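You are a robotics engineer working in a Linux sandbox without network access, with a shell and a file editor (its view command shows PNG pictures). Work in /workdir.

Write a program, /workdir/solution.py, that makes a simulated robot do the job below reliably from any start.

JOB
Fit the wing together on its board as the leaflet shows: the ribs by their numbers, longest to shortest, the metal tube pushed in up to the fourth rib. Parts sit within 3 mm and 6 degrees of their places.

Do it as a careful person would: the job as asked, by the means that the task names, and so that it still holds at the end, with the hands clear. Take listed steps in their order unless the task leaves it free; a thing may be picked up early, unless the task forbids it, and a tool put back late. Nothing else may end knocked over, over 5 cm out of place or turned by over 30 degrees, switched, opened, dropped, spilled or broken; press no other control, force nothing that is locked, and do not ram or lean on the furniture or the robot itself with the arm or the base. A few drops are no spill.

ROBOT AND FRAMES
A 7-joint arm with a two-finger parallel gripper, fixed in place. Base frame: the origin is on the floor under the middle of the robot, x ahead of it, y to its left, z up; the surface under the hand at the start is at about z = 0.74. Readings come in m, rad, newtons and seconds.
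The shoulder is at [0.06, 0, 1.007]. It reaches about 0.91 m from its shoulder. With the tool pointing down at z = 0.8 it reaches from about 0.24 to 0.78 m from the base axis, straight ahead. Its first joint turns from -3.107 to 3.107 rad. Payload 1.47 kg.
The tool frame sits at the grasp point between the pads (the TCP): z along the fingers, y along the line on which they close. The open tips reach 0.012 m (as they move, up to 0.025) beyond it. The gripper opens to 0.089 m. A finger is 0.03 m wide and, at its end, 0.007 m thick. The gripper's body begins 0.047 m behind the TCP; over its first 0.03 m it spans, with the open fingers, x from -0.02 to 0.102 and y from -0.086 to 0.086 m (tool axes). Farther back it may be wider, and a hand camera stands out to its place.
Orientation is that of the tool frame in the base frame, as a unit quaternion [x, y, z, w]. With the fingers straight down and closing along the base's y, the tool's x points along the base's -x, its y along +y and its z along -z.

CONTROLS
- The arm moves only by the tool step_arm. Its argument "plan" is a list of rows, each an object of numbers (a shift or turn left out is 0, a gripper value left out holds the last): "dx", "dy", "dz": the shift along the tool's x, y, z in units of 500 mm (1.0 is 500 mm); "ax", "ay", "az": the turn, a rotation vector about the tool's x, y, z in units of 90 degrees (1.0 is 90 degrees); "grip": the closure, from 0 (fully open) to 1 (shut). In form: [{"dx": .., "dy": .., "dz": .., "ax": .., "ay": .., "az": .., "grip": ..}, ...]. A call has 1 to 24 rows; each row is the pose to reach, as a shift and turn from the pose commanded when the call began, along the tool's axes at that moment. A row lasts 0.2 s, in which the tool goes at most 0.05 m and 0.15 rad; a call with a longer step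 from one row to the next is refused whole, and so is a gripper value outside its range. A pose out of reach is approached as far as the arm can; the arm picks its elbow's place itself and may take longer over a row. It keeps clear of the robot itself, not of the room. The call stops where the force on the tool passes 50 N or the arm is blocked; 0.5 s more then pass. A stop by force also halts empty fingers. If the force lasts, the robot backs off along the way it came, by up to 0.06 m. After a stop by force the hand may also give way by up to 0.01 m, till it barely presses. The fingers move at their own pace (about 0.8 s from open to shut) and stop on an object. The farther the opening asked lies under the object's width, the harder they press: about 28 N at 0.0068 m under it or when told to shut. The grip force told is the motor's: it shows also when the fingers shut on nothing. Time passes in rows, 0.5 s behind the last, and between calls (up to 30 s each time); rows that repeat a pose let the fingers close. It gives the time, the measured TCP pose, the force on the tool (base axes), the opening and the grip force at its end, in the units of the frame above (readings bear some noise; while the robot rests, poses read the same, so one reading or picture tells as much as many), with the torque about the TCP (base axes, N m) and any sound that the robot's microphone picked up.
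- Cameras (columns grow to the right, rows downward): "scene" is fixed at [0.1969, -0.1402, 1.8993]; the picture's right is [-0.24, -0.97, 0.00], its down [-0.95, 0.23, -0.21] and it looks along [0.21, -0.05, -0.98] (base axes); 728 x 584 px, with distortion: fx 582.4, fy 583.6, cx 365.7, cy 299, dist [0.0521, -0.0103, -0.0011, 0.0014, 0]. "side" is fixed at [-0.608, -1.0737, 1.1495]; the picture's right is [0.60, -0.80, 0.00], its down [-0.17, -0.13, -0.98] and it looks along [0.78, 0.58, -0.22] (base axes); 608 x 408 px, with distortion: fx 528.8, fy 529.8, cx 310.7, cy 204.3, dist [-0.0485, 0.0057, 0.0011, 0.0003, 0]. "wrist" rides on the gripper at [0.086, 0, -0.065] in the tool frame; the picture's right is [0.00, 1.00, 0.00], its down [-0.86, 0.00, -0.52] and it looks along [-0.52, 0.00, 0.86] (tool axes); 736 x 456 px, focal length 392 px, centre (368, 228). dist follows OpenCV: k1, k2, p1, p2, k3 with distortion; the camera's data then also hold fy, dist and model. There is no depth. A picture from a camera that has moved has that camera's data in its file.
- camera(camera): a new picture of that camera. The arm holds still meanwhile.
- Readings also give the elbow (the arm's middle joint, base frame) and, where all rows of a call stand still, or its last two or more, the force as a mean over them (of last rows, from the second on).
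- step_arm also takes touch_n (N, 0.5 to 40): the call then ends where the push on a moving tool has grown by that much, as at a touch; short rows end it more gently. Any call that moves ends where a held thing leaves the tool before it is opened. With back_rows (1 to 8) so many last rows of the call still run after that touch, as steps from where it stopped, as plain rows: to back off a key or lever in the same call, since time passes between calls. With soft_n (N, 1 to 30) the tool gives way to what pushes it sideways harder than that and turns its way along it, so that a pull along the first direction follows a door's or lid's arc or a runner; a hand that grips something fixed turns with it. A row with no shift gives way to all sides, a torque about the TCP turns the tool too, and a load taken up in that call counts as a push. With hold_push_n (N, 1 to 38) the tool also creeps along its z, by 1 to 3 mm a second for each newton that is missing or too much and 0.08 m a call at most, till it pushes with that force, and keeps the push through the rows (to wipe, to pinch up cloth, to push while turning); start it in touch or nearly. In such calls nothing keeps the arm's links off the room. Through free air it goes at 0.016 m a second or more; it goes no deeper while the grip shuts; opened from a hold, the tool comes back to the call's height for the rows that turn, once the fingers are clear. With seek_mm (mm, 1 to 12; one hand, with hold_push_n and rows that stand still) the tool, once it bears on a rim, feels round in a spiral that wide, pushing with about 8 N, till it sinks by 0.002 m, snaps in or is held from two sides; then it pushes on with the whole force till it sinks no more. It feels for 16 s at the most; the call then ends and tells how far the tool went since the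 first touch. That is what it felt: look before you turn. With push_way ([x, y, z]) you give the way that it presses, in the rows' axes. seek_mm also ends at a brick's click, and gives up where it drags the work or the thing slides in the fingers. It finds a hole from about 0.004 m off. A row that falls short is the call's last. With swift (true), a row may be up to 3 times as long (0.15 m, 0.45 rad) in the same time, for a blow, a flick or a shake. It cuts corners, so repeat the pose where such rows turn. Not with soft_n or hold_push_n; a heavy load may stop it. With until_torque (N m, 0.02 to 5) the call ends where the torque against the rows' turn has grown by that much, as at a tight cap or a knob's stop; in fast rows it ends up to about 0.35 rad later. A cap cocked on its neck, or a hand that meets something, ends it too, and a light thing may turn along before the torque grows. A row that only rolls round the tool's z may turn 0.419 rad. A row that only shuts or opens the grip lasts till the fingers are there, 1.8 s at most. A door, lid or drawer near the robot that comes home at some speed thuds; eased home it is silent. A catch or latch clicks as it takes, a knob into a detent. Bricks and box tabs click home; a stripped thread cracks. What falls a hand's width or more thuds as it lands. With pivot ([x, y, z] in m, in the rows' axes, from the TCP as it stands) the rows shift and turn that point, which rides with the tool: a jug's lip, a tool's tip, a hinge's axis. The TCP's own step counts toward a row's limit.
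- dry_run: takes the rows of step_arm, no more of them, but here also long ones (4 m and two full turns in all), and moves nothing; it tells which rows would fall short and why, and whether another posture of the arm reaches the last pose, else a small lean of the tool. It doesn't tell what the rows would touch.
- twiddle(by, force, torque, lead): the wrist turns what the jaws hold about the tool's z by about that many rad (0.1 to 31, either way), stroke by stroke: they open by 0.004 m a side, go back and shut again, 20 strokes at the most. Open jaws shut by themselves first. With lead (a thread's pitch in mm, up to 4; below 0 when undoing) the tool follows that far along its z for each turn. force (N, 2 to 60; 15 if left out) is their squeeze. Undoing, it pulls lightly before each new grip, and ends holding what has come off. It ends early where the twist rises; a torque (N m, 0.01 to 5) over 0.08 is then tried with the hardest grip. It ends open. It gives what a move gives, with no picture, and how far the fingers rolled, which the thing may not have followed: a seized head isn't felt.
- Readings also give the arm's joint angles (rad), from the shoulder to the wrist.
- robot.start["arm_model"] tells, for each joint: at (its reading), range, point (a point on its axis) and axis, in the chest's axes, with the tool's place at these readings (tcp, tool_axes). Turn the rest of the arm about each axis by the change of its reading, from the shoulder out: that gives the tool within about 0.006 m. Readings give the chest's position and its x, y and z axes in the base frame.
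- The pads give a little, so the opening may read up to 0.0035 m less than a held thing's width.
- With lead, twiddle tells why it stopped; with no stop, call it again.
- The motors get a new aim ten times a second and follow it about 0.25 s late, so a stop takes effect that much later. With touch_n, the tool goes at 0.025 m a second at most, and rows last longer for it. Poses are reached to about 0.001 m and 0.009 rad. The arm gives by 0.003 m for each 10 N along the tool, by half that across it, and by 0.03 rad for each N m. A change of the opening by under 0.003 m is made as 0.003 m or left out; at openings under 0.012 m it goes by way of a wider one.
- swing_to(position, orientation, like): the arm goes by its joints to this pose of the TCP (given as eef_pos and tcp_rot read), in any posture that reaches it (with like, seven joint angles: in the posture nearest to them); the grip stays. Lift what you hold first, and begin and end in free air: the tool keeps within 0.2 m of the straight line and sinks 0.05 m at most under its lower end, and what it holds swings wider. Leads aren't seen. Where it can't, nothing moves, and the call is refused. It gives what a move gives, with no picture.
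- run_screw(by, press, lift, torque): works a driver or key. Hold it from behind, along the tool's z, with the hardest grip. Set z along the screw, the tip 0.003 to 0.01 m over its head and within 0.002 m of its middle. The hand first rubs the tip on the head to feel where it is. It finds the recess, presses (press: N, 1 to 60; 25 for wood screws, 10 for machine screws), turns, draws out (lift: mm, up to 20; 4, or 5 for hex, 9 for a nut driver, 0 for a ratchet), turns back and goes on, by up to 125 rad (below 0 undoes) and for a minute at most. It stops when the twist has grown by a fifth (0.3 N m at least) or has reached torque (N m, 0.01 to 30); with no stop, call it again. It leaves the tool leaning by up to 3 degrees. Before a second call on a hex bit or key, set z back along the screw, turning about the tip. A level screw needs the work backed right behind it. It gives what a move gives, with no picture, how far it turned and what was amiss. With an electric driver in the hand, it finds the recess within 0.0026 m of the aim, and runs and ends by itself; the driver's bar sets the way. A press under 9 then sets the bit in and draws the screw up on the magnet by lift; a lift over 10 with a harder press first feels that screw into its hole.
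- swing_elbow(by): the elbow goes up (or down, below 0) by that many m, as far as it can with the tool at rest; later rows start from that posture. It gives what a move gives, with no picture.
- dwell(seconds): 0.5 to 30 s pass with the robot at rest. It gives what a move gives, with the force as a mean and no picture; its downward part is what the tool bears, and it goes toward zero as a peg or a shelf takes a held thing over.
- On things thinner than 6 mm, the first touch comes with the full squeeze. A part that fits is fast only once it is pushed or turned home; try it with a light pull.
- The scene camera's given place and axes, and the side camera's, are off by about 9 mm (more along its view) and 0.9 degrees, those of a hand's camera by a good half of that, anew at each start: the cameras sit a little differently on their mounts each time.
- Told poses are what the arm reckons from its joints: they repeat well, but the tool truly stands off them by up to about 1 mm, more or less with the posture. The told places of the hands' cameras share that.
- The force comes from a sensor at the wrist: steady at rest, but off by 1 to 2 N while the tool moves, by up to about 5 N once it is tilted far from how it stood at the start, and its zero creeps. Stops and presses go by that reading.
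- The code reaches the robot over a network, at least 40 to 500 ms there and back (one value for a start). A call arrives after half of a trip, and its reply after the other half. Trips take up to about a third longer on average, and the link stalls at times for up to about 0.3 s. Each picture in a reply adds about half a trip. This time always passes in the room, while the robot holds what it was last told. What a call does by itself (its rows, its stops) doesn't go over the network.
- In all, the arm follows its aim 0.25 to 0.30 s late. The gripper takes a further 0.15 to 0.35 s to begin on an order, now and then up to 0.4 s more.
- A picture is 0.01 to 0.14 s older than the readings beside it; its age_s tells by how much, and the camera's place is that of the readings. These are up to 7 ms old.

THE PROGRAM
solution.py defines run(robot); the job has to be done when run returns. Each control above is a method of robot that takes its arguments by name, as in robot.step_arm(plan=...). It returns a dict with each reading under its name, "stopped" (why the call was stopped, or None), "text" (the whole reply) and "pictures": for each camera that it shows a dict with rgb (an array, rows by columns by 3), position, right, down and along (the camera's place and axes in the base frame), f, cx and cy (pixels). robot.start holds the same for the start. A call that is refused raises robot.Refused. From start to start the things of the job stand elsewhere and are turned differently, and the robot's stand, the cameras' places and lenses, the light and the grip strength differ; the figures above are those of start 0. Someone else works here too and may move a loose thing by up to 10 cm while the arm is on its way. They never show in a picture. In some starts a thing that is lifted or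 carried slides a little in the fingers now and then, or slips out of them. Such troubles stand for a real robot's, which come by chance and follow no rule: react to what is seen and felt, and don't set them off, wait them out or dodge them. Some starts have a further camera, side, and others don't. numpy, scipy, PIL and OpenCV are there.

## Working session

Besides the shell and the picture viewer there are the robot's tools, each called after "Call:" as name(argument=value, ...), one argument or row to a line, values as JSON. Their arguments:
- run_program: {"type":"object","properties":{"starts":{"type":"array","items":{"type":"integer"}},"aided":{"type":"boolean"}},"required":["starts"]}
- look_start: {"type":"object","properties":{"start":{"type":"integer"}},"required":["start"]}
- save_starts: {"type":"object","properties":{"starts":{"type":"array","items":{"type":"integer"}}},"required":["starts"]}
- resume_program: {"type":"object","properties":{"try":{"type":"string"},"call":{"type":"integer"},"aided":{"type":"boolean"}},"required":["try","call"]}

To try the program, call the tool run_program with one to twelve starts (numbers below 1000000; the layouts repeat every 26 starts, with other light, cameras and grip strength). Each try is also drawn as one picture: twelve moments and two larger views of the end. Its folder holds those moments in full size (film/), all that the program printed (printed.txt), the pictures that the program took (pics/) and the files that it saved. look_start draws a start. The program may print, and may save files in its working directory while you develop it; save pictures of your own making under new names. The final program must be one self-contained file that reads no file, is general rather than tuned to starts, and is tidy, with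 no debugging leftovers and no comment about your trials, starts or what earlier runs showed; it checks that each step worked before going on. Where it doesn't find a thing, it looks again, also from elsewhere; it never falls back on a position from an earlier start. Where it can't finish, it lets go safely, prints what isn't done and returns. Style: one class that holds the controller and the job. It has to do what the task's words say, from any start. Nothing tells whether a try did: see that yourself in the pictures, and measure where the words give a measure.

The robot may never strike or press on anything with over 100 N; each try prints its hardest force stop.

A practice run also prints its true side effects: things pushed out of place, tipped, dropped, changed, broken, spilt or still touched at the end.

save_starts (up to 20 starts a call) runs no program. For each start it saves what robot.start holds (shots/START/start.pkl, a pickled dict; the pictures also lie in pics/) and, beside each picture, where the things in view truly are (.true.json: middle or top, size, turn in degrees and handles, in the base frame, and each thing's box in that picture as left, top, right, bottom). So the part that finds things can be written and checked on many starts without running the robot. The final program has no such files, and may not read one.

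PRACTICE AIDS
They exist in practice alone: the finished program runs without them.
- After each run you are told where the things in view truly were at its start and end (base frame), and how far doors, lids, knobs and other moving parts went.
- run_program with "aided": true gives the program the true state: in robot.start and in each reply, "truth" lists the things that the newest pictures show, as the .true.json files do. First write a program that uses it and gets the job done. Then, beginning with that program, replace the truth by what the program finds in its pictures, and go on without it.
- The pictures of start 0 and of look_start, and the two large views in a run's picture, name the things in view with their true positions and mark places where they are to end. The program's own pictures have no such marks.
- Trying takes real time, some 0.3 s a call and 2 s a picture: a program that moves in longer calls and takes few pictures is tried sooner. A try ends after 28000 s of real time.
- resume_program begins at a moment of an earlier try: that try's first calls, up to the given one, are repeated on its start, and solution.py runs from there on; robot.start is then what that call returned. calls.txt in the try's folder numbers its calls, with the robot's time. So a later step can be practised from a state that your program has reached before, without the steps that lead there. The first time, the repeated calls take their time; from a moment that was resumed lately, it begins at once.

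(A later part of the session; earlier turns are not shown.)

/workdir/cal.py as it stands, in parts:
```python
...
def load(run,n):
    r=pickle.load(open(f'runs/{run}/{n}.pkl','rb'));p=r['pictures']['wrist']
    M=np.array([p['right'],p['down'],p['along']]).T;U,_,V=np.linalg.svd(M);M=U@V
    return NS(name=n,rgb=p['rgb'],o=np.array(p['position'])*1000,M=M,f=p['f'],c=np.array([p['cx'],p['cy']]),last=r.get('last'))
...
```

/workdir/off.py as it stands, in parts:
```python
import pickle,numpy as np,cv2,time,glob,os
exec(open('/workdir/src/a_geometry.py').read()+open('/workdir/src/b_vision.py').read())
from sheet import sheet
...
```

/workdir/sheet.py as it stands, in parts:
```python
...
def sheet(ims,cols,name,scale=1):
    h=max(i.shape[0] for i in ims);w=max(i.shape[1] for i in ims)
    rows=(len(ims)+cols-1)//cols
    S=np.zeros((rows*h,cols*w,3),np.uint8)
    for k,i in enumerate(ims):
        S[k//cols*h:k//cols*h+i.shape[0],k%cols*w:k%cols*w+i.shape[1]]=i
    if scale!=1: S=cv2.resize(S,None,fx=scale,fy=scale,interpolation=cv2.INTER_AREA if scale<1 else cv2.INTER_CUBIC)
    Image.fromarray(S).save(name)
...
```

```bash
cd /workdir; grep -n "=====" runs/009_start11/printed.txt; awk '/===== trailing edge/,/===== rib 1/' runs/009_start11/printed.txt | cut -c1-330
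```

```text
17:[31] ===== main spar
46:[65] ===== rear spar
76:[103] ===== leading edge
106:[142] ===== trailing edge
136:[181] ===== rib 1
162:[209] ===== rib 2
188:[235] ===== rib 3
214:[262] ===== rib 4
240:[288] ===== rib 5
266:[317] ===== rib 6
292:[346] ===== rib 7
318:[373] ===== rib 8
344:[402] ===== carbon spar
373:[437] ===== tip block
404:[475] ===== tube
[142] ===== trailing edge
[142] truth {'name': 'trailing edge', 'centre': [0.418, -0.433, 0.756], 'size': [0.334, 0.022, 0.008], 'yaw': -1.0, 'tilt': 0, 'foot_top_z': [0.752, 0.76]}
   ~143.5 at [507.8 -45.6 850. ] h-92 e[ 0.1  0.2  0.1  3.6 -2.6  0.5] F[-0.1, 0.2, 0.1] M[-0.03, -0.01, -0.02] o16.8 g0.0  
   ~150.2 at [ 418.5 -406.8  886.4] h89 e[ 0.2  0.   0.5 -2.4 -1.9 -1.9] F[0.1, 0.2, 0.0] M[-0.03, 0.01, -0.01] o88.1 g0.0  
   ~151.0 at [ 418.5 -406.8  886.4] h89 e[ 0.4 -0.3  0.5 -1.1 -3.3  2.3] F[-0.2, 0.2, 0.1] M[-0.03, -0.03, -0.02] o88.1 g0.0  mean force: [-0.05, 0.27, -0.01]
   #pic 26 e[ 0.4 -0.2  0.5 -2.1 -1.8  1. ] j[-0.942, 0.346, 0.091, 1.829, 0.002, 1.004, -2.409]
[152] fit trailing edge [ 0.72  0.57 -0.02  0.16 -0.02  3.62] 273
   ~156.5 at [ 428.7 -432.6  824.5] h-1 e[-0.   0.5 -0.1 -2.1  4.   0.2] F[0.1, 0.4, 0.0] M[-0.06, 0.01, 0.0] o31.9 g0.0  
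   ~157.5 at [ 428.7 -432.6  824.5] h-1 e[ 0.2  0.3 -0.1 -2.1  2.   0.2] F[0.0, 0.1, 0.0] M[-0.01, 0.0, -0.01] o31.9 g0.1 swing 
   #pic 27 e[ 0.1  0.3 -0.  -1.1  2.9 -0.1] j[-0.831, 0.49, -0.038, 1.806, 0.024, 0.841, -0.867]
[159] fit trailing edge [ 0.   -0.28  0.   -0.   -0.    0.63] 155
   ~159.8 at [ 418.7 -432.7  809.5] h-1 e[ 0.3 -0.5 -0.5 -0.2 -0.   0.8] F[-0.2, 0.0, 0.5] M[-0.01, -0.03, -0.02] o31.9 g0.1  
   ~161.6 at [ 418.7 -432.7  779.5] h-1 e[ 0.4 -0.1 -0.2 -0.2 -0.   0.8] F[-0.2, 0.3, 0.1] M[-0.06, -0.04, -0.01] o31.9 g0.1 {'touch_n': 6} 
   ~163.1 at [ 418.7 -432.7  779.5] h-1 e[ 2.   0.8 -5.  -4.1  4.   0.8] F[0.0, 0.6, 7.3] M[0.02, 0.03, -0.04] o0.0 g22.5  mean force: [-0.27, 0.69, 4.31]
   ~164.3 at [ 418.7 -432.7  809.5] h-1 e[-0.6  0.2  0.1 -0.2 -0.   0.8] F[-0.1, 0.4, 0.2] M[-0.06, -0.01, -0.02] o0.0 g22.9  
   #pic 28 e[-0.4  0.2  0.3  1.2  0.7  0.5] j[-0.84, 0.499, -0.044, 1.843, 0.03, 0.801, -0.885]
[165] fit trailing edge [0. 0. 0. 0. 0. 0.] 0
   ~169.9 at [353.8 -47.3 816.5] h-84 e[ 0.6 -0.3 -0.3  2.5  0.2  0. ] F[-0.2, 0.1, -0.1] M[-0.02, -0.03, -0.02] o0.0 g23.1  
   #pic 29 e[ 0.6 -0.3 -0.3  3.8 -2.1  0.8] j[-0.496, -0.314, 0.372, 2.834, 0.192, 0.609, 1.178]
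[171] board [-0.02  0.04  0.05  0.13  0.29  0.18] 229
[171] fit trailing edge [0. 0. 0. 0. 0. 0.] 0
   ~172.1 at [353.8 -47.3 809.6] h-84 e[ 0.7 -0.7  0.3  2.4  0.4  0.2] F[-0.3, 0.0, 0.1] M[-0.01, -0.05, -0.02] o0.0 g23.2  
   ~176.1 at [353.8 -47.3 790.6] h-84 e[-0.5  0.1  0.2  2.4  0.4  0.2] F[-0.6, 0.3, -0.3] M[-0.04, -0.09, -0.02] o0.0 g22.5 {'touch_n': 5} 
[176] PLACED [-0.5  0.1  2.2  2.4  0.4  0.2] [-0.6  0.3 -0.3]
   #pic 30 e[-0.3 -0.   0.2  3.8 -1.9  1.3] j[-0.511, -0.211, 0.393, 2.854, 0.164, 0.489, 1.204]
   ~178.8 at [353.8 -47.3 790.6] h-84 e[-0.4  0.1  0.2  2.4  0.4  0.2] F[-0.4, 0.2, -0.3] M[-0.03, -0.05, -0.02] o30.0 g0.0  mean force: [-0.42, 0.09, -0.26]
   ~180.1 at [353.8 -47.3 835.6] h-84 e[-0.7  0.2 -0.4  3.8 -0.9  1.7] F[-0.3, 0.0, -0.2] M[-0.01, -0.05, -0.02] o30.0 g0.0  
   #pic 31 e[-0.7  0.2 -0.   3.6 -2.3  1.3] j[-0.482, -0.382, 0.356, 2.819, 0.199, 0.693, 1.173]
[181] board [-0.23  0.02  0.02 -0.03  0.36  0.05] 373
[181] fit trailing edge [0. 0. 0. 0. 0. 0.] 0
[181] ===== rib 1
```

```bash
cd /workdir; awk '/===== carbon/,/===== tube/' runs/009_start11/printed.txt | cut -c1-330; head -30 runs/009_start11/printed.txt | cut -c1-250
```

```text
[402] ===== carbon spar
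[402] truth {'name': 'carbon spar', 'centre': [0.421, -0.367, 0.756], 'size': [0.32, 0.006, 0.009], 'yaw': -2.0, 'tilt': 0, 'foot_top_z': [0.752, 0.761]}
   ~403.7 at [ 439.1 -199.2  850. ] h0 e[ 0.2 -0.1 -0.5 -3.8 -0.4  0.1] F[-0.7, -0.6, -0.5] M[0.07, -0.1, -0.02] o12.0 g0.1  
   ~407.9 at [ 421.9 -340.8  885.9] h88 e[-0.1  0.5  0.3  2.4  5.1  0.5] F[-0.6, -0.5, -0.2] M[0.06, -0.1, -0.02] o88.1 g0.1  
   #pic 72 e[0.1 0.4 0.4 1.7 5.3 0.6] j[-0.321, 0.236, -0.476, 2.014, 0.176, 0.965, -2.428]
[409] fit carbon spar [-0.21  0.39 -0.02 -0.    0.01  5.16] 85
   ~413.9 at [ 430.8 -366.9  824.7] h-2 e[ 0.5  0.1  0.2  2.  -0.   2.3] F[-0.7, -0.7, -0.1] M[0.1, -0.11, -0.01] o15.6 g0.1  
   ~415.4 at [ 430.8 -366.9  824.7] h-2 e[ 0.2  0.1 -0.7 -2.   2.   0.3] F[-0.9, -0.9, -0.4] M[0.12, -0.13, -0.01] o15.6 g0.2 swing 
   #pic 73 e[ 0.2 -0.1 -0.3  0.   2.2  0.4] j[-0.759, 0.354, -0.023, 2.016, 0.012, 0.768, -0.757]
[416] fit carbon spar [ 0.   -0.05 -0.   -0.   -0.    1.48] 103
   ~417.6 at [ 420.8 -366.7  809.7] h-2 e[ 0.4  0.2 -0.5 -1.9  4.   1.7] F[-0.8, -0.8, -0.2] M[0.11, -0.12, -0.02] o15.6 g0.1  
   ~419.4 at [ 420.8 -366.7  779.7] h-2 e[ 0.1 -0.1  0.2 -2.   2.   1.7] F[-0.7, -0.5, -0.2] M[0.07, -0.11, -0.02] o15.6 g0.0 {'touch_n': 6} 
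   ~420.7 at [ 420.8 -366.7  779.7] h-2 e[-0.1 -0.1  0.4  0.   2.   1.7] F[-0.7, -0.6, -0.2] M[0.07, -0.11, -0.02] o6.0 g27.3  mean force: [-0.64, -0.57, -0.14]
   ~421.9 at [ 420.8 -366.7  809.7] h-2 e[-0.  -0.3 -0.4 -2.   2.   1.7] F[-0.7, -0.9, -0.7] M[0.13, -0.1, -0.01] o6.0 g26.6  
   #pic 74 e[-0.  -0.3 -0.   0.   2.1  1.7] j[-0.766, 0.363, -0.028, 2.056, 0.016, 0.721, -0.775]
[423] fit carbon spar [ 0.    0.14  0.    0.   -0.   -1.54] 26
   ~427.0 at [485.3 -45.8 824.3] h-90 e[-0.8  0.4 -0.2 -4.3 -2.2  0.3] F[-0.6, -0.6, -0.4] M[0.07, -0.09, -0.01] o6.0 g26.7  
   #pic 75 e[-0.5  0.3 -0.5 -2.2 -2.9 -1.5] j[-0.276, 0.098, 0.162, 2.381, 0.007, 0.67, 1.452]
[428] board [-0.05  0.16  0.07 -0.02  0.19  0.59] 143
[428] fit carbon spar [ 0.    0.16  0.   -0.   -0.   -1.88] 41
   ~429.3 at [485.3 -45.8 817.4] h-90 e[-0.6 -0.   0.2 -4.3 -2.  -0. ] F[-0.8, -0.6, -0.5] M[0.08, -0.11, -0.01] o6.0 g27.4  
   ~432.3 at [485.3 -45.8 798.4] h-90 e[-0.2 -0.2 -7.4 -1.4  3.6 -0.1] F[-0.6, -0.5, -0.6] M[0.07, -0.09, -0.01] o6.0 g27.2 {'touch_n': 5} stopped in row 11: the force on the tool changed by as much as was asked; the commanded pose now lies on the row's line, as far along as the tool got
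[432] PLACED [-0.2 -0.2 -5.4 -1.4  3.6 -0.1] [-0.6 -0.5 -0.6]
   #pic 76 e[ 0.  -0.3 -0.1  2.   3.   0.5] j[-0.269, 0.143, 0.155, 2.393, -0.014, 0.607, 1.468]
   ~434.9 at [485.3 -45.8 805.8] h-90 e[ 0.  -0.3 -0.1  1.4  6.5 -0.1] F[-0.7, -0.5, -0.7] M[0.08, -0.1, -0.01] o13.9 g0.1  mean force: [-0.66, -0.56, -0.65]
   ~436.1 at [485.3 -45.8 850.8] h-90 e[ 0.   0.4 -0.4  1.4  6.5  2.7] F[-0.9, -0.6, -0.5] M[0.09, -0.12, -0.01] o13.9 g0.1  
   #pic 77 e[ 0.1  0.3 -0.2  2.1  3.3  0.2] j[-0.269, 0.037, 0.157, 2.363, 0.012, 0.744, 1.449]
[437] board [ 0.15 -0.01  0.08 -0.01  0.3   1.07] 231
[437] fit carbon spar [ 0.    0.2  -0.03 -0.   -0.   -3.77] 32
[437] ===== tip block
[437] truth {'name': 'wing tip block', 'centre': [0.343, 0.327, 0.748], 'size': [0.03, 0.111, 0.016], 'yaw': -8.0, 'tilt': 0, 'foot_top_z': [0.74, 0.756]}
   ~443.8 at [344.4 336.9 822.2] h82 e[ 0.2  0.1 -0.1  1.3 -1.5 -2.4] F[-0.4, -0.4, -0.1] M[0.06, -0.06, -0.01] o40.1 g0.1  
   ~445.3 at [344.4 336.9 822.2] h82 e[-0.3  0.3  0.2  4.3  1.1  0.5] F[-0.5, -0.7, -0.5] M[0.1, -0.09, -0.01] o40.1 g0.1 swing 
   #pic 78 e[-0.2  0.1  0.4  1.5 -0.4 -1.1] j[0.853, 0.138, 0.014, 2.335, 0.0, 0.67, -0.564]
[446] fit tip block [0.61 0.23 0.   0.   0.   3.36] 205
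   ~447.4 at [342.9 327.6 807.2] h82 e[ 0.1  0.7 -0.3  4.3  1.1  3.8] F[-0.6, -0.4, -0.2] M[0.06, -0.09, 0.0] o40.1 g0.1  
   ~449.3 at [342.9 327.6 777.2] h82 e[-0.2 -0.1 -0.1  4.1 -1.7  1. ] F[-0.5, -0.8, -0.3] M[0.11, -0.08, 0.0] o40.1 g0.0 {'touch_n': 6} 
   ~450.8 at [342.9 327.6 777.2] h82 e[-0.3 -0.2 -0.2  4.3  1.1  1. ] F[-0.6, -1.0, -0.3] M[0.14, -0.08, 0.0] o30.0 g28.0  mean force: [-0.66, -0.93, -0.27]
   ~452.0 at [342.9 327.6 807.2] h82 e[ 0.  -0.2  0.1  2.8 -0.2  1. ] F[-0.6, -0.7, -0.4] M[0.09, -0.09, -0.01] o30.0 g27.6  
   #pic 79 e[-0.1 -0.2  0.4  2.3 -0.8  2.2] j[0.838, 0.152, 0.021, 2.374, -0.002, 0.618, -0.572]
[453] fit tip block [-0.3   0.28  0.    0.    0.    0.69] 156
   ~457.3 at [ 438.6 -216.8  821.4] h-0 e[-0.6  0.7 -0.1 -4.3 -3.1  4.2] F[-0.6, -0.8, -0.2] M[0.12, -0.1, 0.0] o30.0 g27.6  
   #pic 80 e[-0.1  0.2 -0.3 -2.7 -3.1  2.2] j[0.068, 0.152, -0.586, 2.351, 0.134, 0.67, -0.616]
[458] board [ 0.3   0.22  0.13 -0.01 -0.06 -0.23] 81
[458] fit tip block [-0.3   0.3   0.    0.    0.    0.64] 138
   ~459.5 at [ 439.1 -217.4  814.5] h-0 e[ 0.6  0.1 -0.5 -4.3 -3.1  1.3] F[-0.3, -0.8, 0.0] M[0.1, -0.06, -0.01] o30.0 g27.5  
   ~461.1 at [ 439.1 -217.4  807.5] h-0 e[-0.2 -0.6 -0.5 -4.3 -3.1  1.3] F[-0.7, -0.5, -0.5] M[0.06, -0.11, 0.0] o30.0 g28.2 {'touch_n': 5} 
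[461] PLACED [ -0.2  -0.7 -10.5  -4.3  -3.1   1.3] [-0.7 -0.5 -0.5]
   #pic 81 e[-0.2 -0.5 -0.6 -2.3 -3.1  1.3] j[0.058, 0.19, -0.572, 2.356, 0.173, 0.634, -0.642]
   ~463.7 at [ 439.1 -217.4  807.5] h-0 e[-0.2 -0.5 -0.6 -4.3 -3.1  1.3] F[-0.7, -0.6, -0.5] M[0.07, -0.11, 0.0] o37.9 g0.0  mean force: [-0.67, -0.59, -0.47]
   ~464.9 at [ 439.1 -217.4  852.5] h-0 e[ 0.4  0.2 -0.1 -4.3 -3.1  1.3] F[-0.5, -0.5, -0.3] M[0.06, -0.08, -0.01] o37.9 g0.1  
   #pic 82 e[ 0.3  0.2 -0.2 -2.4 -2.9  1.3] j[0.075, 0.077, -0.599, 2.323, 0.063, 0.757, -0.564]
   ~467.6 at [ 446.9 -220.1  826.3] h-0 e[ 0.3  0.   0.4 -0.  -2.   3.2] F[-0.6, -0.3, -0.3] M[0.04, -0.09, -0.01] o0.0 g22.9  
   ~468.4 at [ 446.9 -220.1  826.3] h-0 e[ 0.3 -0.1  0.4 -0.  -2.   3.2] F[-0.5, -0.4, -0.2] M[0.05, -0.08, -0.01] o0.0 g23.0  mean force: [-0.51, -0.41, -0.22]
   ~472.7 at [ 446.9 -220.1  799.3] h-0 e[ 0.8 -0.2 -1.1 -0.  -2.   3.2] F[-1.5, -0.1, 2.7] M[0.12, -0.11, -0.02] o0.0 g21.9 {'touch_n': 8} 
[473] PRESSED [ 0.8 -0.2  0.9 -0.  -2.   3.2] [-1.5 -0.1  2.7]
   ~474.1 at [ 446.9 -220.1  854.3] h-0 e[-0.2 -0.5 -0.1  0.  -0.   1.2] F[-0.4, -0.4, -0.7] M[0.06, -0.05, -0.01] o0.0 g22.2  
   #pic 83 e[-0.2  0.  -0.2  1.  -0.6  1.7] j[0.127, 0.103, -0.649, 2.295, 0.087, 0.768, -0.579]
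[475] board [-0.01 -0.18  0.08  0.02 -0.08 -0.4 ] 161
[475] fit tip block [ 0.51 -0.19  0.41  0.01  0.01 -2.54] 81
[475] ===== tube
[0] rough (array([435., -53., 760.]), np.float64(-90.00000000000001))
   ~4.9 at [451.2 -53.  992.8] h-0 e[ 0.2 -0.1  0.5  0.6  1.  -4. ] F[0.0, -0.1, 0.2] M[0.02, 0.01, 0.0] o88.8 g0.0 swing 
   #pic 1 e[ 0.4 -0.   0.3  0.4  3.5 -0.8] j[-0.654, -0.543, 0.45, 2.512, 0.391, 0.862, -0.447]
   ~8.6 at [431.7  43.5 857.7] h-0 e[-0.4 -0.   0.3  0.  -2.   2. ] F[0.1, 0.0, 0.1] M[0.0, 0.01, 0.0] o88.8 g0.1  
   #pic 2 e[-0.2  0.3 -0.   2.2 -0.2  1.8] j[-0.668, -0.204, 0.787, 2.539, 0.213, 0.759, -0.045]
   ~13.3 at [419.6  61.6 840.6] h-90 e[ 0.  -0.  -0.1  1.4 -1.4 -0. ] F[-0.2, 0.0, 0.2] M[-0.01, -0.02, -0.01] o88.8 g0.1  
   #pic 3 e[ 0.1  0.1 -0.1  3.6 -2.8 -1.3] j[-0.892, -0.278, 1.08, 2.585, 0.375, 0.723, 1.457]
   ~16.7 at [ 419.6 -158.4  840.6] h-90 e[ 0.9  0.2 -0.5  1.4 -4.2 -0. ] F[-0.1, 0.4, 0.1] M[-0.06, -0.03, 0.0] o88.8 g0.1  
   #pic 4 e[-0.2 -0.1 -0.2  3.6 -2.6 -1.5] j[-1.18, -0.066, 0.766, 2.498, 0.075, 0.689, 1.098]
   ~21.4 at [ 413.3 -136.5  840.3] h-0 e[-0.2 -0.1  0.1 -0.1 -2.   2. ] F[0.0, 0.1, 0.0] M[-0.01, -0.01, -0.01] o88.8 g0.0  
   #pic 5 e[ 0.1 -0.  -0.2 -0.4 -1.7  2.4] j[-0.955, -0.166, 0.59, 2.625, 0.232, 0.574, -0.555]
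   ~26.2 at [ 419.6 -154.4  857.7] h90 e[ 0.2  0.1 -0.1  0.   2.8 -0. ] F[-0.1, 0.3, -0.3] M[-0.05, -0.02, -0.01] o88.8 g0.0  
   #pic 6 e[ 0.2  0.  -0.1 -0.5  3.4  1.4] j[-0.803, -0.096, 0.396, 2.484, 0.059, 0.749, -2.021]
   ~29.5 at [419.6  55.3 840.6] h90 e[ 0.2 -0.4 -0.4  1.4  1.4  1.4] F[0.1, 0.2, 0.0] M[-0.05, 0.02, 0.0] o88.8 g0.2  
   #pic 7 e[ 0.1 -0.4 -0.4 -0.7  3.8  1.2] j[-0.576, -0.187, 0.74, 2.594, 0.201, 0.696, -1.569]
[31] calibrated [  2.39  -3.98 -13.37   6.46  -5.81   6.87   3.8    5.54   1.04  -0.82] 6199 [425.11 -50.34 761.04] -90.05
[31] ===== main spar
[31] truth {'name': 'main spar', 'centre': [0.421, -0.297, 0.759], 'size': [0.334, 0.004, 0.014], 'yaw': -1.0, 'tilt': 0, 'foot_top_z': [0.752, 0.766]}
   ~32.7 at [419.6  55.3 850. ] h90 e[ 0.2 -0.2 -0.2  0.   2.8  1.4] F[0.1, 0.2, 0.2] M[-0.05, 0.01, 0.0] o88.8 g0.1  
   ~35.5 at [ 421.5 -270.8  886.4] h89 e[-0.2 -0.5 -0.3  1.9  2.3 -0.4] F[0.1, 0.4, -0.1] M[-0.06, 0.01, -0.01] o88.8 g0.1  
   #pic 8 e[ 0.2 -0.4 -0.3  0.6  2.7 -1.3] j[-0.901, 0.066, 0.243, 2.204, 0.031, 0.906, -2.232]
[37] fit main spar [-0.81 -0.21  0.3   0.05 -0.14  3.7 ] 279
   ~41.0 at [ 430.2 -297.3  825.9] h-1 e[-0.2 -0.1 -0.   2.   3.8 -1.8] F[0.1, 0.6, 0.3] M[-0.11, 0.0, 0.0] o13.7 g0.1  
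   ~42.8 at [ 430.2 -297.3  825.9] h-1 e[ 0.1  0.4  0.3 -2.   1.9 -1.8] F[-0.1, 0.4, 0.0] M[-0.07, -0.02, -0.01] o13.7 g0.1 swing 
   #pic 9 e[ 0.   0.5  0.7 -0.2  0.5 -1.3] j[-0.124, 0.267, -0.564, 2.201, 0.213, 0.724, -0.819]
[44] fit main spar [ 0.44 -0.28  0.   -0.   -0.    0.28] 137
   ~44.9 at [ 420.6 -297.5  810.9] h-1 e[-0.4 -0.3  0.2 -0.  -0.1  0.5] F[-0.2, 0.5, -0.2] M[-0.06, -0.02, 0.0] o13.7 g0.1  
   ~46.8 at [ 420.6 -297.5  780.9] h-1 e[-0.3 -0.5  0.5 -0.1 -2.1 -1.5] F[0.1, 0.4, 0.0] M[-0.07, 0.02, 0.0] o13.7 g0.0 {'touch_n': 6} 
   ~48.2 at [ 420.6 -297.5  780.9] h-1 e[-0.3 -0.4  0.4 -0.  -0.1 -1.5] F[0.1, 0.5, 0.1] M[-0.08, 0.02, 0.0] o4.1 g25.5  mean force: [0.13, 0.57, 0.07]
   ~49.5 at [ 420.6 -297.5  810.9] h-1 e[ 0.1  0.8 -0.3 -2.  -0.1 -1.5] F[0.0, 0.3, -0.1] M[-0.05, 0.0, 0.0] o4.1 g25.4  
```

```bash
cd /workdir; cat sheet.py; python3 - <<'E'
import json,glob,pickle,numpy as np
zs={}
for s in list(range(43))+[51,77]:
    d=pickle.load(open(f'shots/{s}/start.pkl','rb'))
    t=json.load(open(glob.glob(f'shots/{s}/pics/*scene.true.json')[0]))
    if isinstance(t,dict): t=t.get('things',t)
    b=[x for x in t if 'board' in x['name']]
    print(s,np.round(d['eef_pos'],3),d['chest position'] if 'chest position' in d else '',[(x['centre'],x['yaw'],x['foot_top_z']) for x in b])
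print(d.keys()); print([x['name'] for x in t])
E
```

```text
import pickle,sys,numpy as np,cv2
from PIL import Image
def sheet(ims,cols,name,scale=1):
    h=max(i.shape[0] for i in ims);w=max(i.shape[1] for i in ims)
    rows=(len(ims)+cols-1)//cols
    S=np.zeros((rows*h,cols*w,3),np.uint8)
    for k,i in enumerate(ims):
        S[k//cols*h:k//cols*h+i.shape[0],k%cols*w:k%cols*w+i.shape[1]]=i
    if scale!=1: S=cv2.resize(S,None,fx=scale,fy=scale,interpolation=cv2.INTER_AREA if scale<1 else cv2.INTER_CUBIC)
    Image.fromarray(S).save(name)
if __name__=='__main__':
    for a,b in ((0,6),(6,12),(12,19),(19,26)):
        ims=[]
        for n in range(a,b):
            try:s=pickle.load(open(f'shots/{n}/start.pkl','rb'))
            except: continue
            im=s['pictures']['scene']['rgb'].copy(); cv2.putText(im,str(n),(10,30),0,1,(255,0,0),2); ims.append(im)
        if ims: sheet(ims,3,f'v/sc{a}.png',0.9)
0 [ 0.461 -0.046  1.006] [0.0002, 0.0001, 1.007] [([0.425, -0.15, 0.753], -90.0, [0.74, 0.767])]
1 [ 0.372 -0.275  1.077] [0.0001, 0.0, 1.007] []
2 [-0.027  0.421  0.993] [0.0001, -0.0, 1.007] []
3 [0.432 0.314 1.02 ] [0.0001, 0.0001, 1.0071] [([0.371, 0.371, 0.753], -45.0, [0.74, 0.767])]
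4 [-1.000e-03  5.210e-01  1.052e+00] [0.0, 0.0001, 1.0069] []
5 [0.132 0.344 1.024] [-0.0001, 0.0001, 1.0069] []
6 [ 0.391 -0.311  1.022] [-0.0001, 0.0, 1.007] []
7 [0.41  0.342 1.076] [-0.0, 0.0001, 1.007] [([0.336, 0.336, 0.753], -45.0, [0.74, 0.767])]
8 [0.072 0.474 0.992] [0.0, -0.0002, 1.007] []
9 [0.377 0.105 1.089] [-0.0, 0.0, 1.007] []
10 [ 0.46  -0.051  1.047] [0.0, -0.0002, 1.0069] [([0.425, -0.15, 0.753], -90.0, [0.74, 0.767])]
11 [ 0.455 -0.084  1.046] [0.0, -0.0, 1.0068] [([0.425, -0.05, 0.753], -90.0, [0.74, 0.767])]
12 [ 0.442 -0.137  1.002] [0.0001, 0.0, 1.0071] [([0.425, -0.1, 0.753], -90.0, [0.74, 0.767])]
13 [0.401 0.23  1.039] [-0.0, -0.0001, 1.007] [([0.442, 0.301, 0.753], -45.0, [0.74, 0.767])]
14 [ 0.408 -0.206  1.028] [-0.0, 0.0001, 1.0069] []
15 [ 0.278 -0.339  1.036] [0.0001, 0.0001, 1.0069] []
16 [ 0.468 -0.045  1.08 ] [0.0001, -0.0001, 1.0071] []
17 [ 0.441 -0.143  1.045] [0.0001, 0.0002, 1.007] [([0.425, 0.0, 0.753], -90.0, [0.74, 0.767])]
18 [0.28  0.372 1.072] [0.0001, -0.0001, 1.0069] []
19 [ 0.377 -0.105  1.078] [-0.0001, -0.0001, 1.0071] [([0.425, -0.05, 0.753], -90.0, [0.74, 0.767])]
20 [0.062 0.404 0.997] [-0.0001, 0.0001, 1.007] []
21 [0.123 0.495 1.018] [0.0001, -0.0001, 1.007] []
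22 [0.457 0.075 1.009] [0.0, -0.0001, 1.0069] [([0.407, 0.265, 0.753], -45.0, [0.74, 0.767])]
23 [0.101 0.407 1.015] [0.0002, 0.0001, 1.0069] []
24 [0.456 0.082 1.008] [-0.0, 0.0001, 1.0069] [([0.425, 0.0, 0.753], -90.0, [0.74, 0.767])]
25 [0.386 0.042 1.067] [-0.0001, -0.0001, 1.0069] [([0.442, 0.301, 0.753], -45.0, [0.74, 0.767])]
26 [ 0.404 -0.226  1.084] [-0.0, -0.0002, 1.0069] [([0.425, -0.15, 0.753], -90.0, [0.74, 0.767])]
27 [0.286 0.308 1.014] [0.0001, -0.0, 1.007] []
28 [0.392 0.246 1.069] [0.0001, -0.0, 1.0071] [([0.371, 0.371, 0.753], -45.0, [0.74, 0.767])]
29 [0.142 0.426 1.074] [0.0, -0.0001, 1.0069] [([0.371, 0.371, 0.753], -45.0, [0.74, 0.767])]
30 [0.248 0.378 1.025] [-0.0001, -0.0002, 1.0072] [([0.407, 0.336, 0.753], -45.0, [0.74, 0.767])]
31 [0.381 0.262 1.074] [0.0, -0.0001, 1.0071] [([0.477, 0.336, 0.753], -45.0, [0.74, 0.767])]
32 [0.382 0.373 1.06 ] [-0.0001, 0.0, 1.0071] []
33 [0.451 0.195 1.058] [-0.0, -0.0001, 1.0071] [([0.336, 0.336, 0.753], -45.0, [0.74, 0.767])]
34 [0.432 0.172 1.008] [-0.0, 0.0002, 1.0068] [([0.336, 0.336, 0.753], -45.0, [0.74, 0.767])]
35 [0.155 0.434 1.04 ] [0.0001, -0.0001, 1.0071] [([0.336, 0.407, 0.753], -45.0, [0.74, 0.767])]
36 [ 0.366 -0.201  1.077] [-0.0002, -0.0, 1.0073] [([0.425, -0.15, 0.753], -90.0, [0.74, 0.767])]
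37 [ 0.416 -0.202  1.052] [-0.0001, 0.0001, 1.007] [([0.425, -0.05, 0.753], -90.0, [0.74, 0.767])]
38 [0.448 0.29  1.03 ] [-0.0002, 0.0001, 1.0071] []
39 [0.419 0.331 1.026] [-0.0001, -0.0001, 1.0071] [([0.442, 0.301, 0.753], -45.0, [0.74, 0.767])]
40 [0.426 0.323 1.011] [-0.0001, 0.0, 1.007] []
41 [0.432 0.314 1.049] [-0.0, -0.0, 1.0069] []
42 [0.45  0.288 1.004] [-0.0001, -0.0001, 1.0071] [([0.407, 0.265, 0.753], -45.0, [0.74, 0.767])]
51 [0.092 0.464 1.039] [-0.0001, 0.0, 1.007] []
77 [0.1   0.377 1.013] [0.0003, 0.0, 1.007] []
dict_keys(['stopped', 'text', 'time_s', 'eef_pos', 'tcp_rot', 'ft_force', 'moment', 'opening', 'grasp_force', 'joint angles', 'elbow', 'chest position', 'chest axes', 'pictures', 'arm_model'])
['main spar', 'rear spar', 'leading edge', 'trailing edge', 'carbon spar', 'joiner tube', 'plywood rib', 'plywood rib', 'plywood rib', 'plywood rib', 'plywood rib', 'plywood rib', 'plywood rib', 'plywood rib', 'wing tip block', 'rib rack']
```

```bash
cd /workdir; cat > off2.py <<'E'
import pickle,numpy as np,cv2,time,glob,os,json
np.set_printoptions(suppress=True, linewidth=220, precision=2)
exec(''.join(open(f'/workdir/src/{n}.py').read() for n in ('a_geometry','b_vision','c_find')))
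def raw(run,n): return pickle.load(open(f'/workdir/runs/{run}/p{n}.pkl','rb'))
def tile(ims,cols,name,scale=1):
    h,w=ims[0].shape[:2]; rows=(len(ims)+cols-1)//cols
    out=np.zeros((rows*h,cols*w,3),np.uint8)
    for i,im in enumerate(ims): out[i//cols*h:i//cols*h+im.shape[0],i%cols*w:i%cols*w+im.shape[1]]=im[:h,:w] if im.ndim==3 else im[:h,:w,None]
    if scale!=1: out=cv2.resize(out,None,fx=scale,fy=scale,interpolation=cv2.INTER_AREA)
    cv2.imwrite(f'/workdir/v/{name}.png',out[...,::-1])
def pics(run,ns,name,cols=2,scale=1):
    ims=[]
    for n in ns:
        im=np.array(raw(run,n)['picture']['rgb']).copy(); cv2.putText(im,str(n),(10,30),0,1,(255,0,0),2); ims.append(im)
    tile(ims,cols,name,scale)
E
python3 -c "
from off2 import *
pics('009_start11',[8,9,26,27,32,33],'a')"
```

```text
(no output)
```

View /workdir/v/a.png

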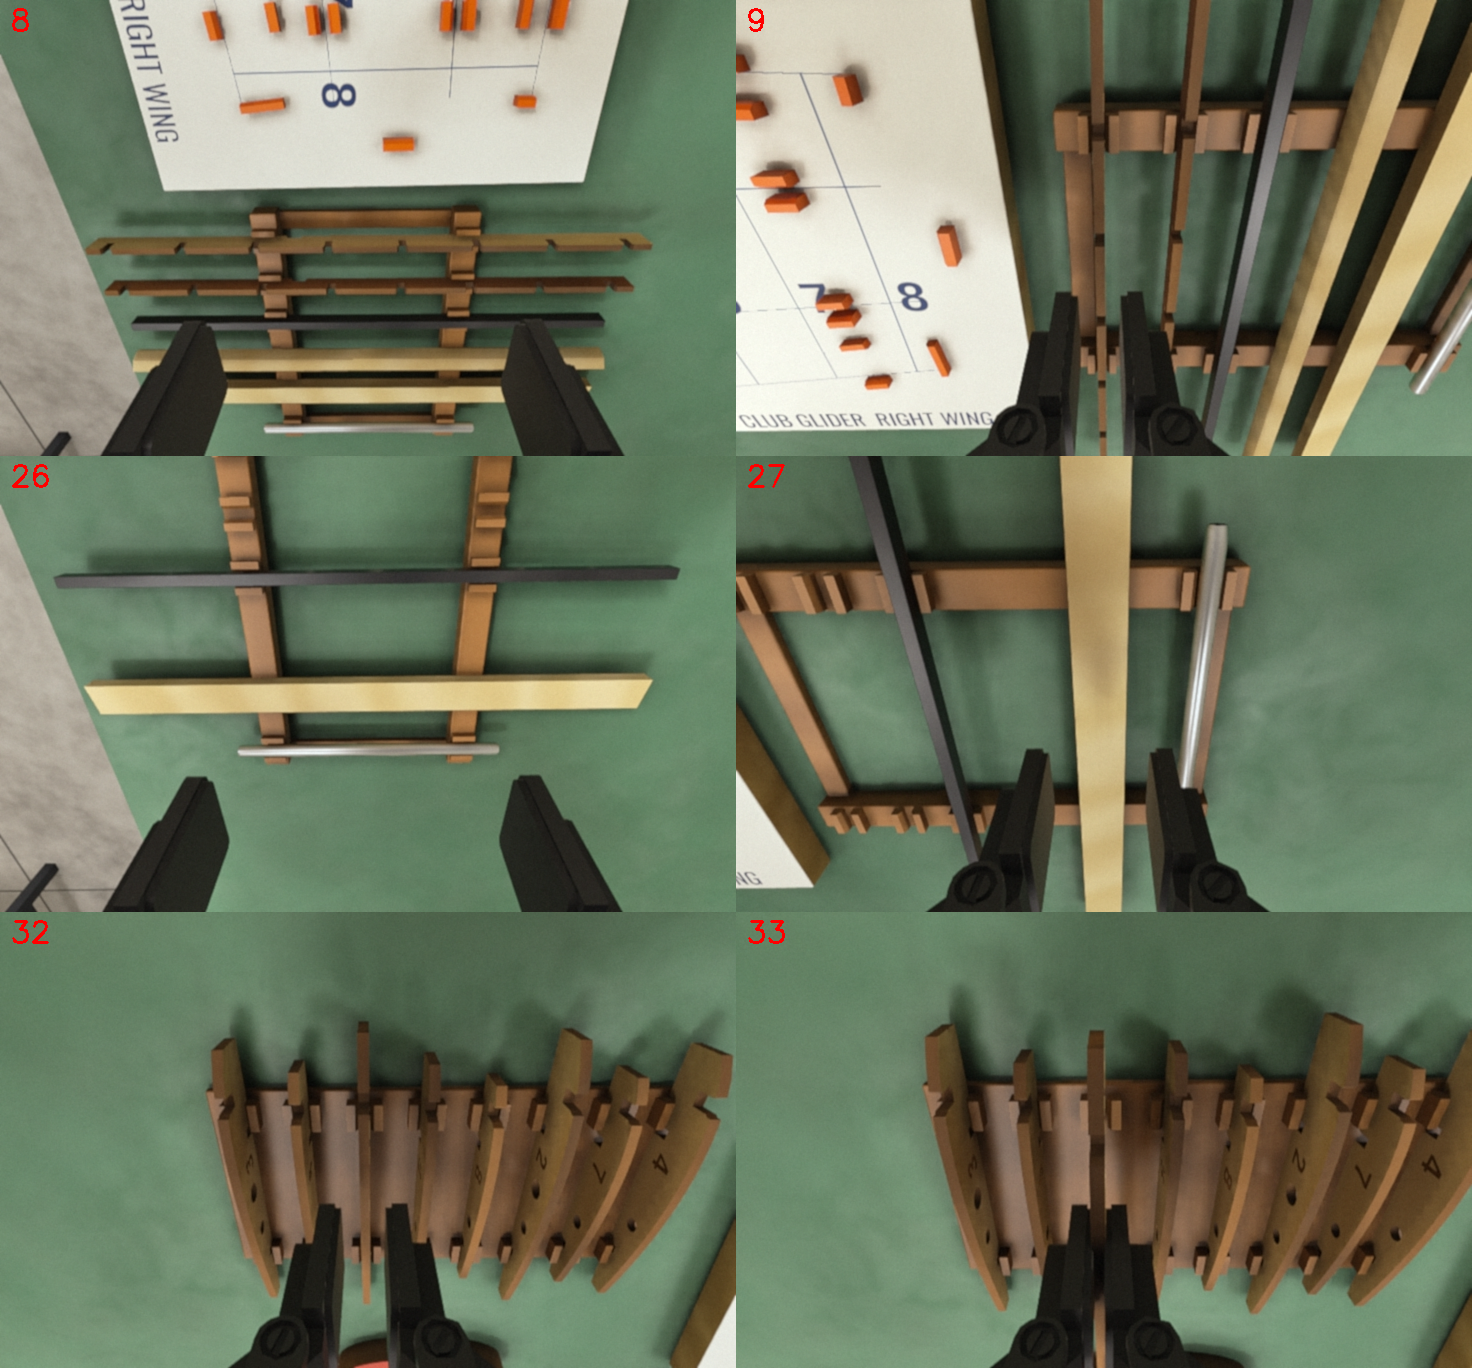

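```bash
cd /workdir; cat > lay.py <<'E'
import json,glob,pickle,numpy as np,cv2
L={}
for s in list(range(43))+[51,77]:
    for f in glob.glob(f'shots/{s}/pics/*.true.json'):
        t=json.load(open(f))
        if isinstance(t,dict): t=t.get('things',t)
        for x in t:
            n=x['name']
            if n=='plywood rib': n='rib %d'%round((156-max(x['size'][:2])*1000)/6+1)
            L.setdefault(s%26,{})[n]=x
pickle.dump(L,open('layouts.pkl','wb'))
ims=[]
for k in range(26):
    im=np.full((400,400,3),255,np.uint8); S=0.24
    P=lambda p:(int(200-p[1]*S),int(300-p[0]*S))
    cv2.circle(im,P((60,0)),int(720*S),(200,200,200),1); cv2.circle(im,P((60,0)),3,(0,0,0),-1)
    for n,x in L[k].items():
        if 'size' not in x or 'centre' not in x: continue
        c=np.array(x['centre'][:2])*1000; a=np.radians(x.get('yaw',0)); sx,sy=np.array(x['size'][:2])*500
        R=np.array([[np.cos(a),-np.sin(a)],[np.sin(a),np.cos(a)]])
        pts=np.array([P(c+R@[i*sx,j*sy]) for i,j in ((1,1),(1,-1),(-1,-1),(-1,1))])
        col={'main spar':(255,0,0),'rear spar':(0,0,255),'leading edge':(0,160,0),'trailing edge':(200,160,0),'wing tip block':(255,0,255)}.get(n,(90,90,90))
        cv2.polylines(im,[pts],True,col,1)
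    cv2.putText(im,str(k),(5,20),0,.7,(0,0,0),2); ims.append(im)
from sheet import sheet
sheet([i[70:370] if False else i for i in ims[:15]],5,'v/a.png'); sheet(ims[15:],4,'v/b.png')
print({n for k in L for n in L[k]})
for k in range(26):
    print(k,' '.join(f"{n[:4]}({x['centre'][0]*1000:.0f},{x['centre'][1]*1000:.0f},{x['foot_top_z'][0]*1000:.0f},y{x['yaw']:.0f},t{x['tilt']})" for n,x in L[k].items() if n in('main spar','rear spar','leading edge','trailing edge','joiner tube','rib rack','wing tip block')))
E
python3 lay.py
```

```text
{'wing tip block', 'building board', 'rib 1', 'strip rest', 'rib 7', 'rib 8', 'leading edge', 'rib 3', 'rib 5', 'joiner tube', 'rib rack', 'rib 4', 'carbon spar', 'main spar', 'rib 2', 'rib 6', 'trailing edge', 'rear spar'}
0 main(426,-401,752,y3,t0) rear(482,-715,740,y-17,t0) lead(430,-496,752,y3,t0) trai(432,-536,752,y3,t0) join(435,-577,751,y3,t10) wing(308,217,740,y139,t0)
1 main(515,-296,752,y1,t6) rear(526,-335,752,y-5,t0) lead(519,-397,752,y-5,t0) trai(516,-437,752,y-5,t0) join(512,-478,751,y-5,t10) wing(336,447,740,y-15,t0) rib (500,394,740,y-97,t0)
2 main(630,248,752,y46,t0) rear(653,225,752,y46,t0) lead(701,8,740,y-136,t0) trai(726,153,752,y46,t0) join(756,125,751,y46,t10) wing(39,520,740,y-117,t0) rib (93,661,740,y-27,t0)
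3 main(596,234,752,y50,t0) rear(774,-32,740,y-148,t0) lead(669,172,752,y50,t0) trai(700,147,752,y50,t0) join(731,121,751,y50,t10) wing(90,497,740,y163,t0)
4 main(661,213,752,y48,t0) rear(685,192,752,y48,t0) lead(731,149,752,y48,t0) trai(761,123,752,y48,t0) join(792,96,751,y48,t10) wing(20,763,740,y153,t0) rib (205,627,740,y-28,t0)
5 main(686,154,752,y48,t0) rear(759,173,752,y48,t0) lead(756,90,752,y48,t0) trai(786,63,752,y48,t0) join(816,36,751,y48,t10) wing(199,390,740,y-136,t0) rib (241,625,740,y-63,t0)
6 main(500,-250,752,y-2,t0) rear(499,-282,752,y-2,t0) lead(495,-345,752,y-2,t0) trai(494,-385,752,y-2,t0) join(493,-426,751,y-2,t10) wing(489,568,740,y84,t0) rib (431,356,740,y-111,t0)
7 main(641,242,740,y43,t0) rear(597,113,752,y47,t0) lead(643,70,752,y47,t0) trai(672,43,752,y47,t0) join(702,15,751,y47,t10) wing(-73,636,740,y42,t0)
8 main(604,241,740,y-132,t3) rear(725,-25,740,y50,t0) lead(658,128,752,y44,t0) trai(686,100,752,y44,t0) join(715,71,751,y44,t10) wing(14,537,740,y-169,t0) rib (121,676,740,y-70,t0)
9 main(545,237,752,y46,t0) rear(568,214,752,y46,t0) lead(612,170,752,y46,t0) trai(641,142,752,y46,t0) join(670,114,751,y46,t10) wing(38,538,740,y-123,t0)
10 main(437,-406,752,y0,t0) rear(437,-438,752,y0,t0) lead(490,-660,740,y167,t0) trai(436,-541,752,y0,t0) join(435,-582,751,y0,t10) wing(541,339,740,y-13,t0)
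11 main(421,-297,752,y-1,t0) rear(421,-329,752,y-1,t0) lead(419,-392,752,y-1,t0) trai(418,-432,752,y-1,t0) join(418,-473,751,y-1,t10) wing(343,327,740,y-8,t0)
12 main(485,-355,752,y-1,t0) rear(484,-387,752,y-1,t0) lead(429,-636,740,y-22,t0) trai(482,-490,752,y-1,t0) join(482,-531,751,y-1,t10) wing(347,197,740,y-144,t0) rib (507,283,740,y-60,t0)
13 main(727,171,752,y34,t0) rear(744,144,752,y34,t0) lead(778,91,752,y34,t0) trai(800,57,752,y34,t0) join(823,24,751,y34,t10) wing(159,555,740,y37,t0)
14 main(517,-195,752,y1,t0) rear(517,-227,752,y1,t0) lead(518,-290,752,y1,t0) trai(519,-330,752,y1,t0) join(519,-371,751,y1,t10) wing(314,374,740,y168,t0) rib (567,419,740,y-97,t0)
15 main(521,-407,752,y-23,t0) rear(508,-436,752,y-23,t0) lead(483,-494,752,y-23,t0) trai(468,-531,752,y-23,t0) join(452,-568,751,y-23,t10) wing(319,259,740,y164,t0) rib (528,284,740,y-88,t0)
16 main(606,95,752,y46,t0) rear(605,52,753,y50,t0) lead(673,28,752,y46,t0) trai(702,0,752,y46,t0) join(731,-28,751,y46,t10) wing(163,453,740,y56,t0)
17 main(525,-290,752,y1,t0) rear(526,-322,752,y1,t0) lead(526,-385,752,y1,t0) trai(527,-425,752,y1,t0) join(528,-466,751,y1,t10) wing(409,370,740,y-73,t0)
18 main(537,-241,752,y5,t0) rear(540,-273,752,y5,t0) lead(544,-336,752,y5,t0) trai(548,-376,752,y5,t0) join(551,-416,751,y5,t10) wing(400,583,740,y-134,t0) rib (585,399,740,y-83,t0)
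19 main(443,-315,752,y3,t0) rear(413,-606,740,y152,t0) lead(447,-410,752,y3,t0) trai(449,-450,752,y3,t0) join(450,-490,751,y3,t10) wing(278,260,740,y-154,t0)
20 main(496,460,740,y137,t0) rear(827,70,740,y40,t0) lead(624,136,752,y42,t0) trai(651,106,752,y42,t0) join(678,76,751,y42,t10) wing(68,530,740,y-160,t0) rib (142,671,740,y-34,t0)
21 main(633,126,752,y40,t0) rear(654,102,752,y40,t0) lead(832,-61,740,y-115,t0) trai(719,22,752,y40,t0) join(745,-9,751,y40,t10) wing(155,438,740,y158,t0) rib (210,623,740,y-49,t0)
22 main(676,201,740,y47,t0) rear(679,87,752,y46,t0) lead(723,43,752,y46,t0) trai(752,15,752,y46,t0) join(781,-14,751,y46,t10) wing(117,440,740,y-110,t0)
23 main(649,175,752,y41,t0) rear(670,150,752,y41,t0) lead(711,102,752,y41,t0) trai(737,72,752,y41,t0) join(764,41,751,y41,t10) wing(13,590,740,y51,t0) rib (147,615,740,y-53,t0)
24 main(388,-294,740,y16,t4) rear(427,-335,752,y9,t0) lead(436,-397,752,y9,t0) trai(442,-437,752,y9,t0) join(449,-477,751,y9,t10) wing(285,369,740,y-140,t0)
25 main(664,123,752,y64,t0) rear(693,109,752,y64,t0) lead(749,80,752,y64,t0) trai(785,63,752,y64,t0) join(821,45,751,y64,t10) wing(129,474,740,y-34,t0) rib (243,609,740,y-58,t0)
```

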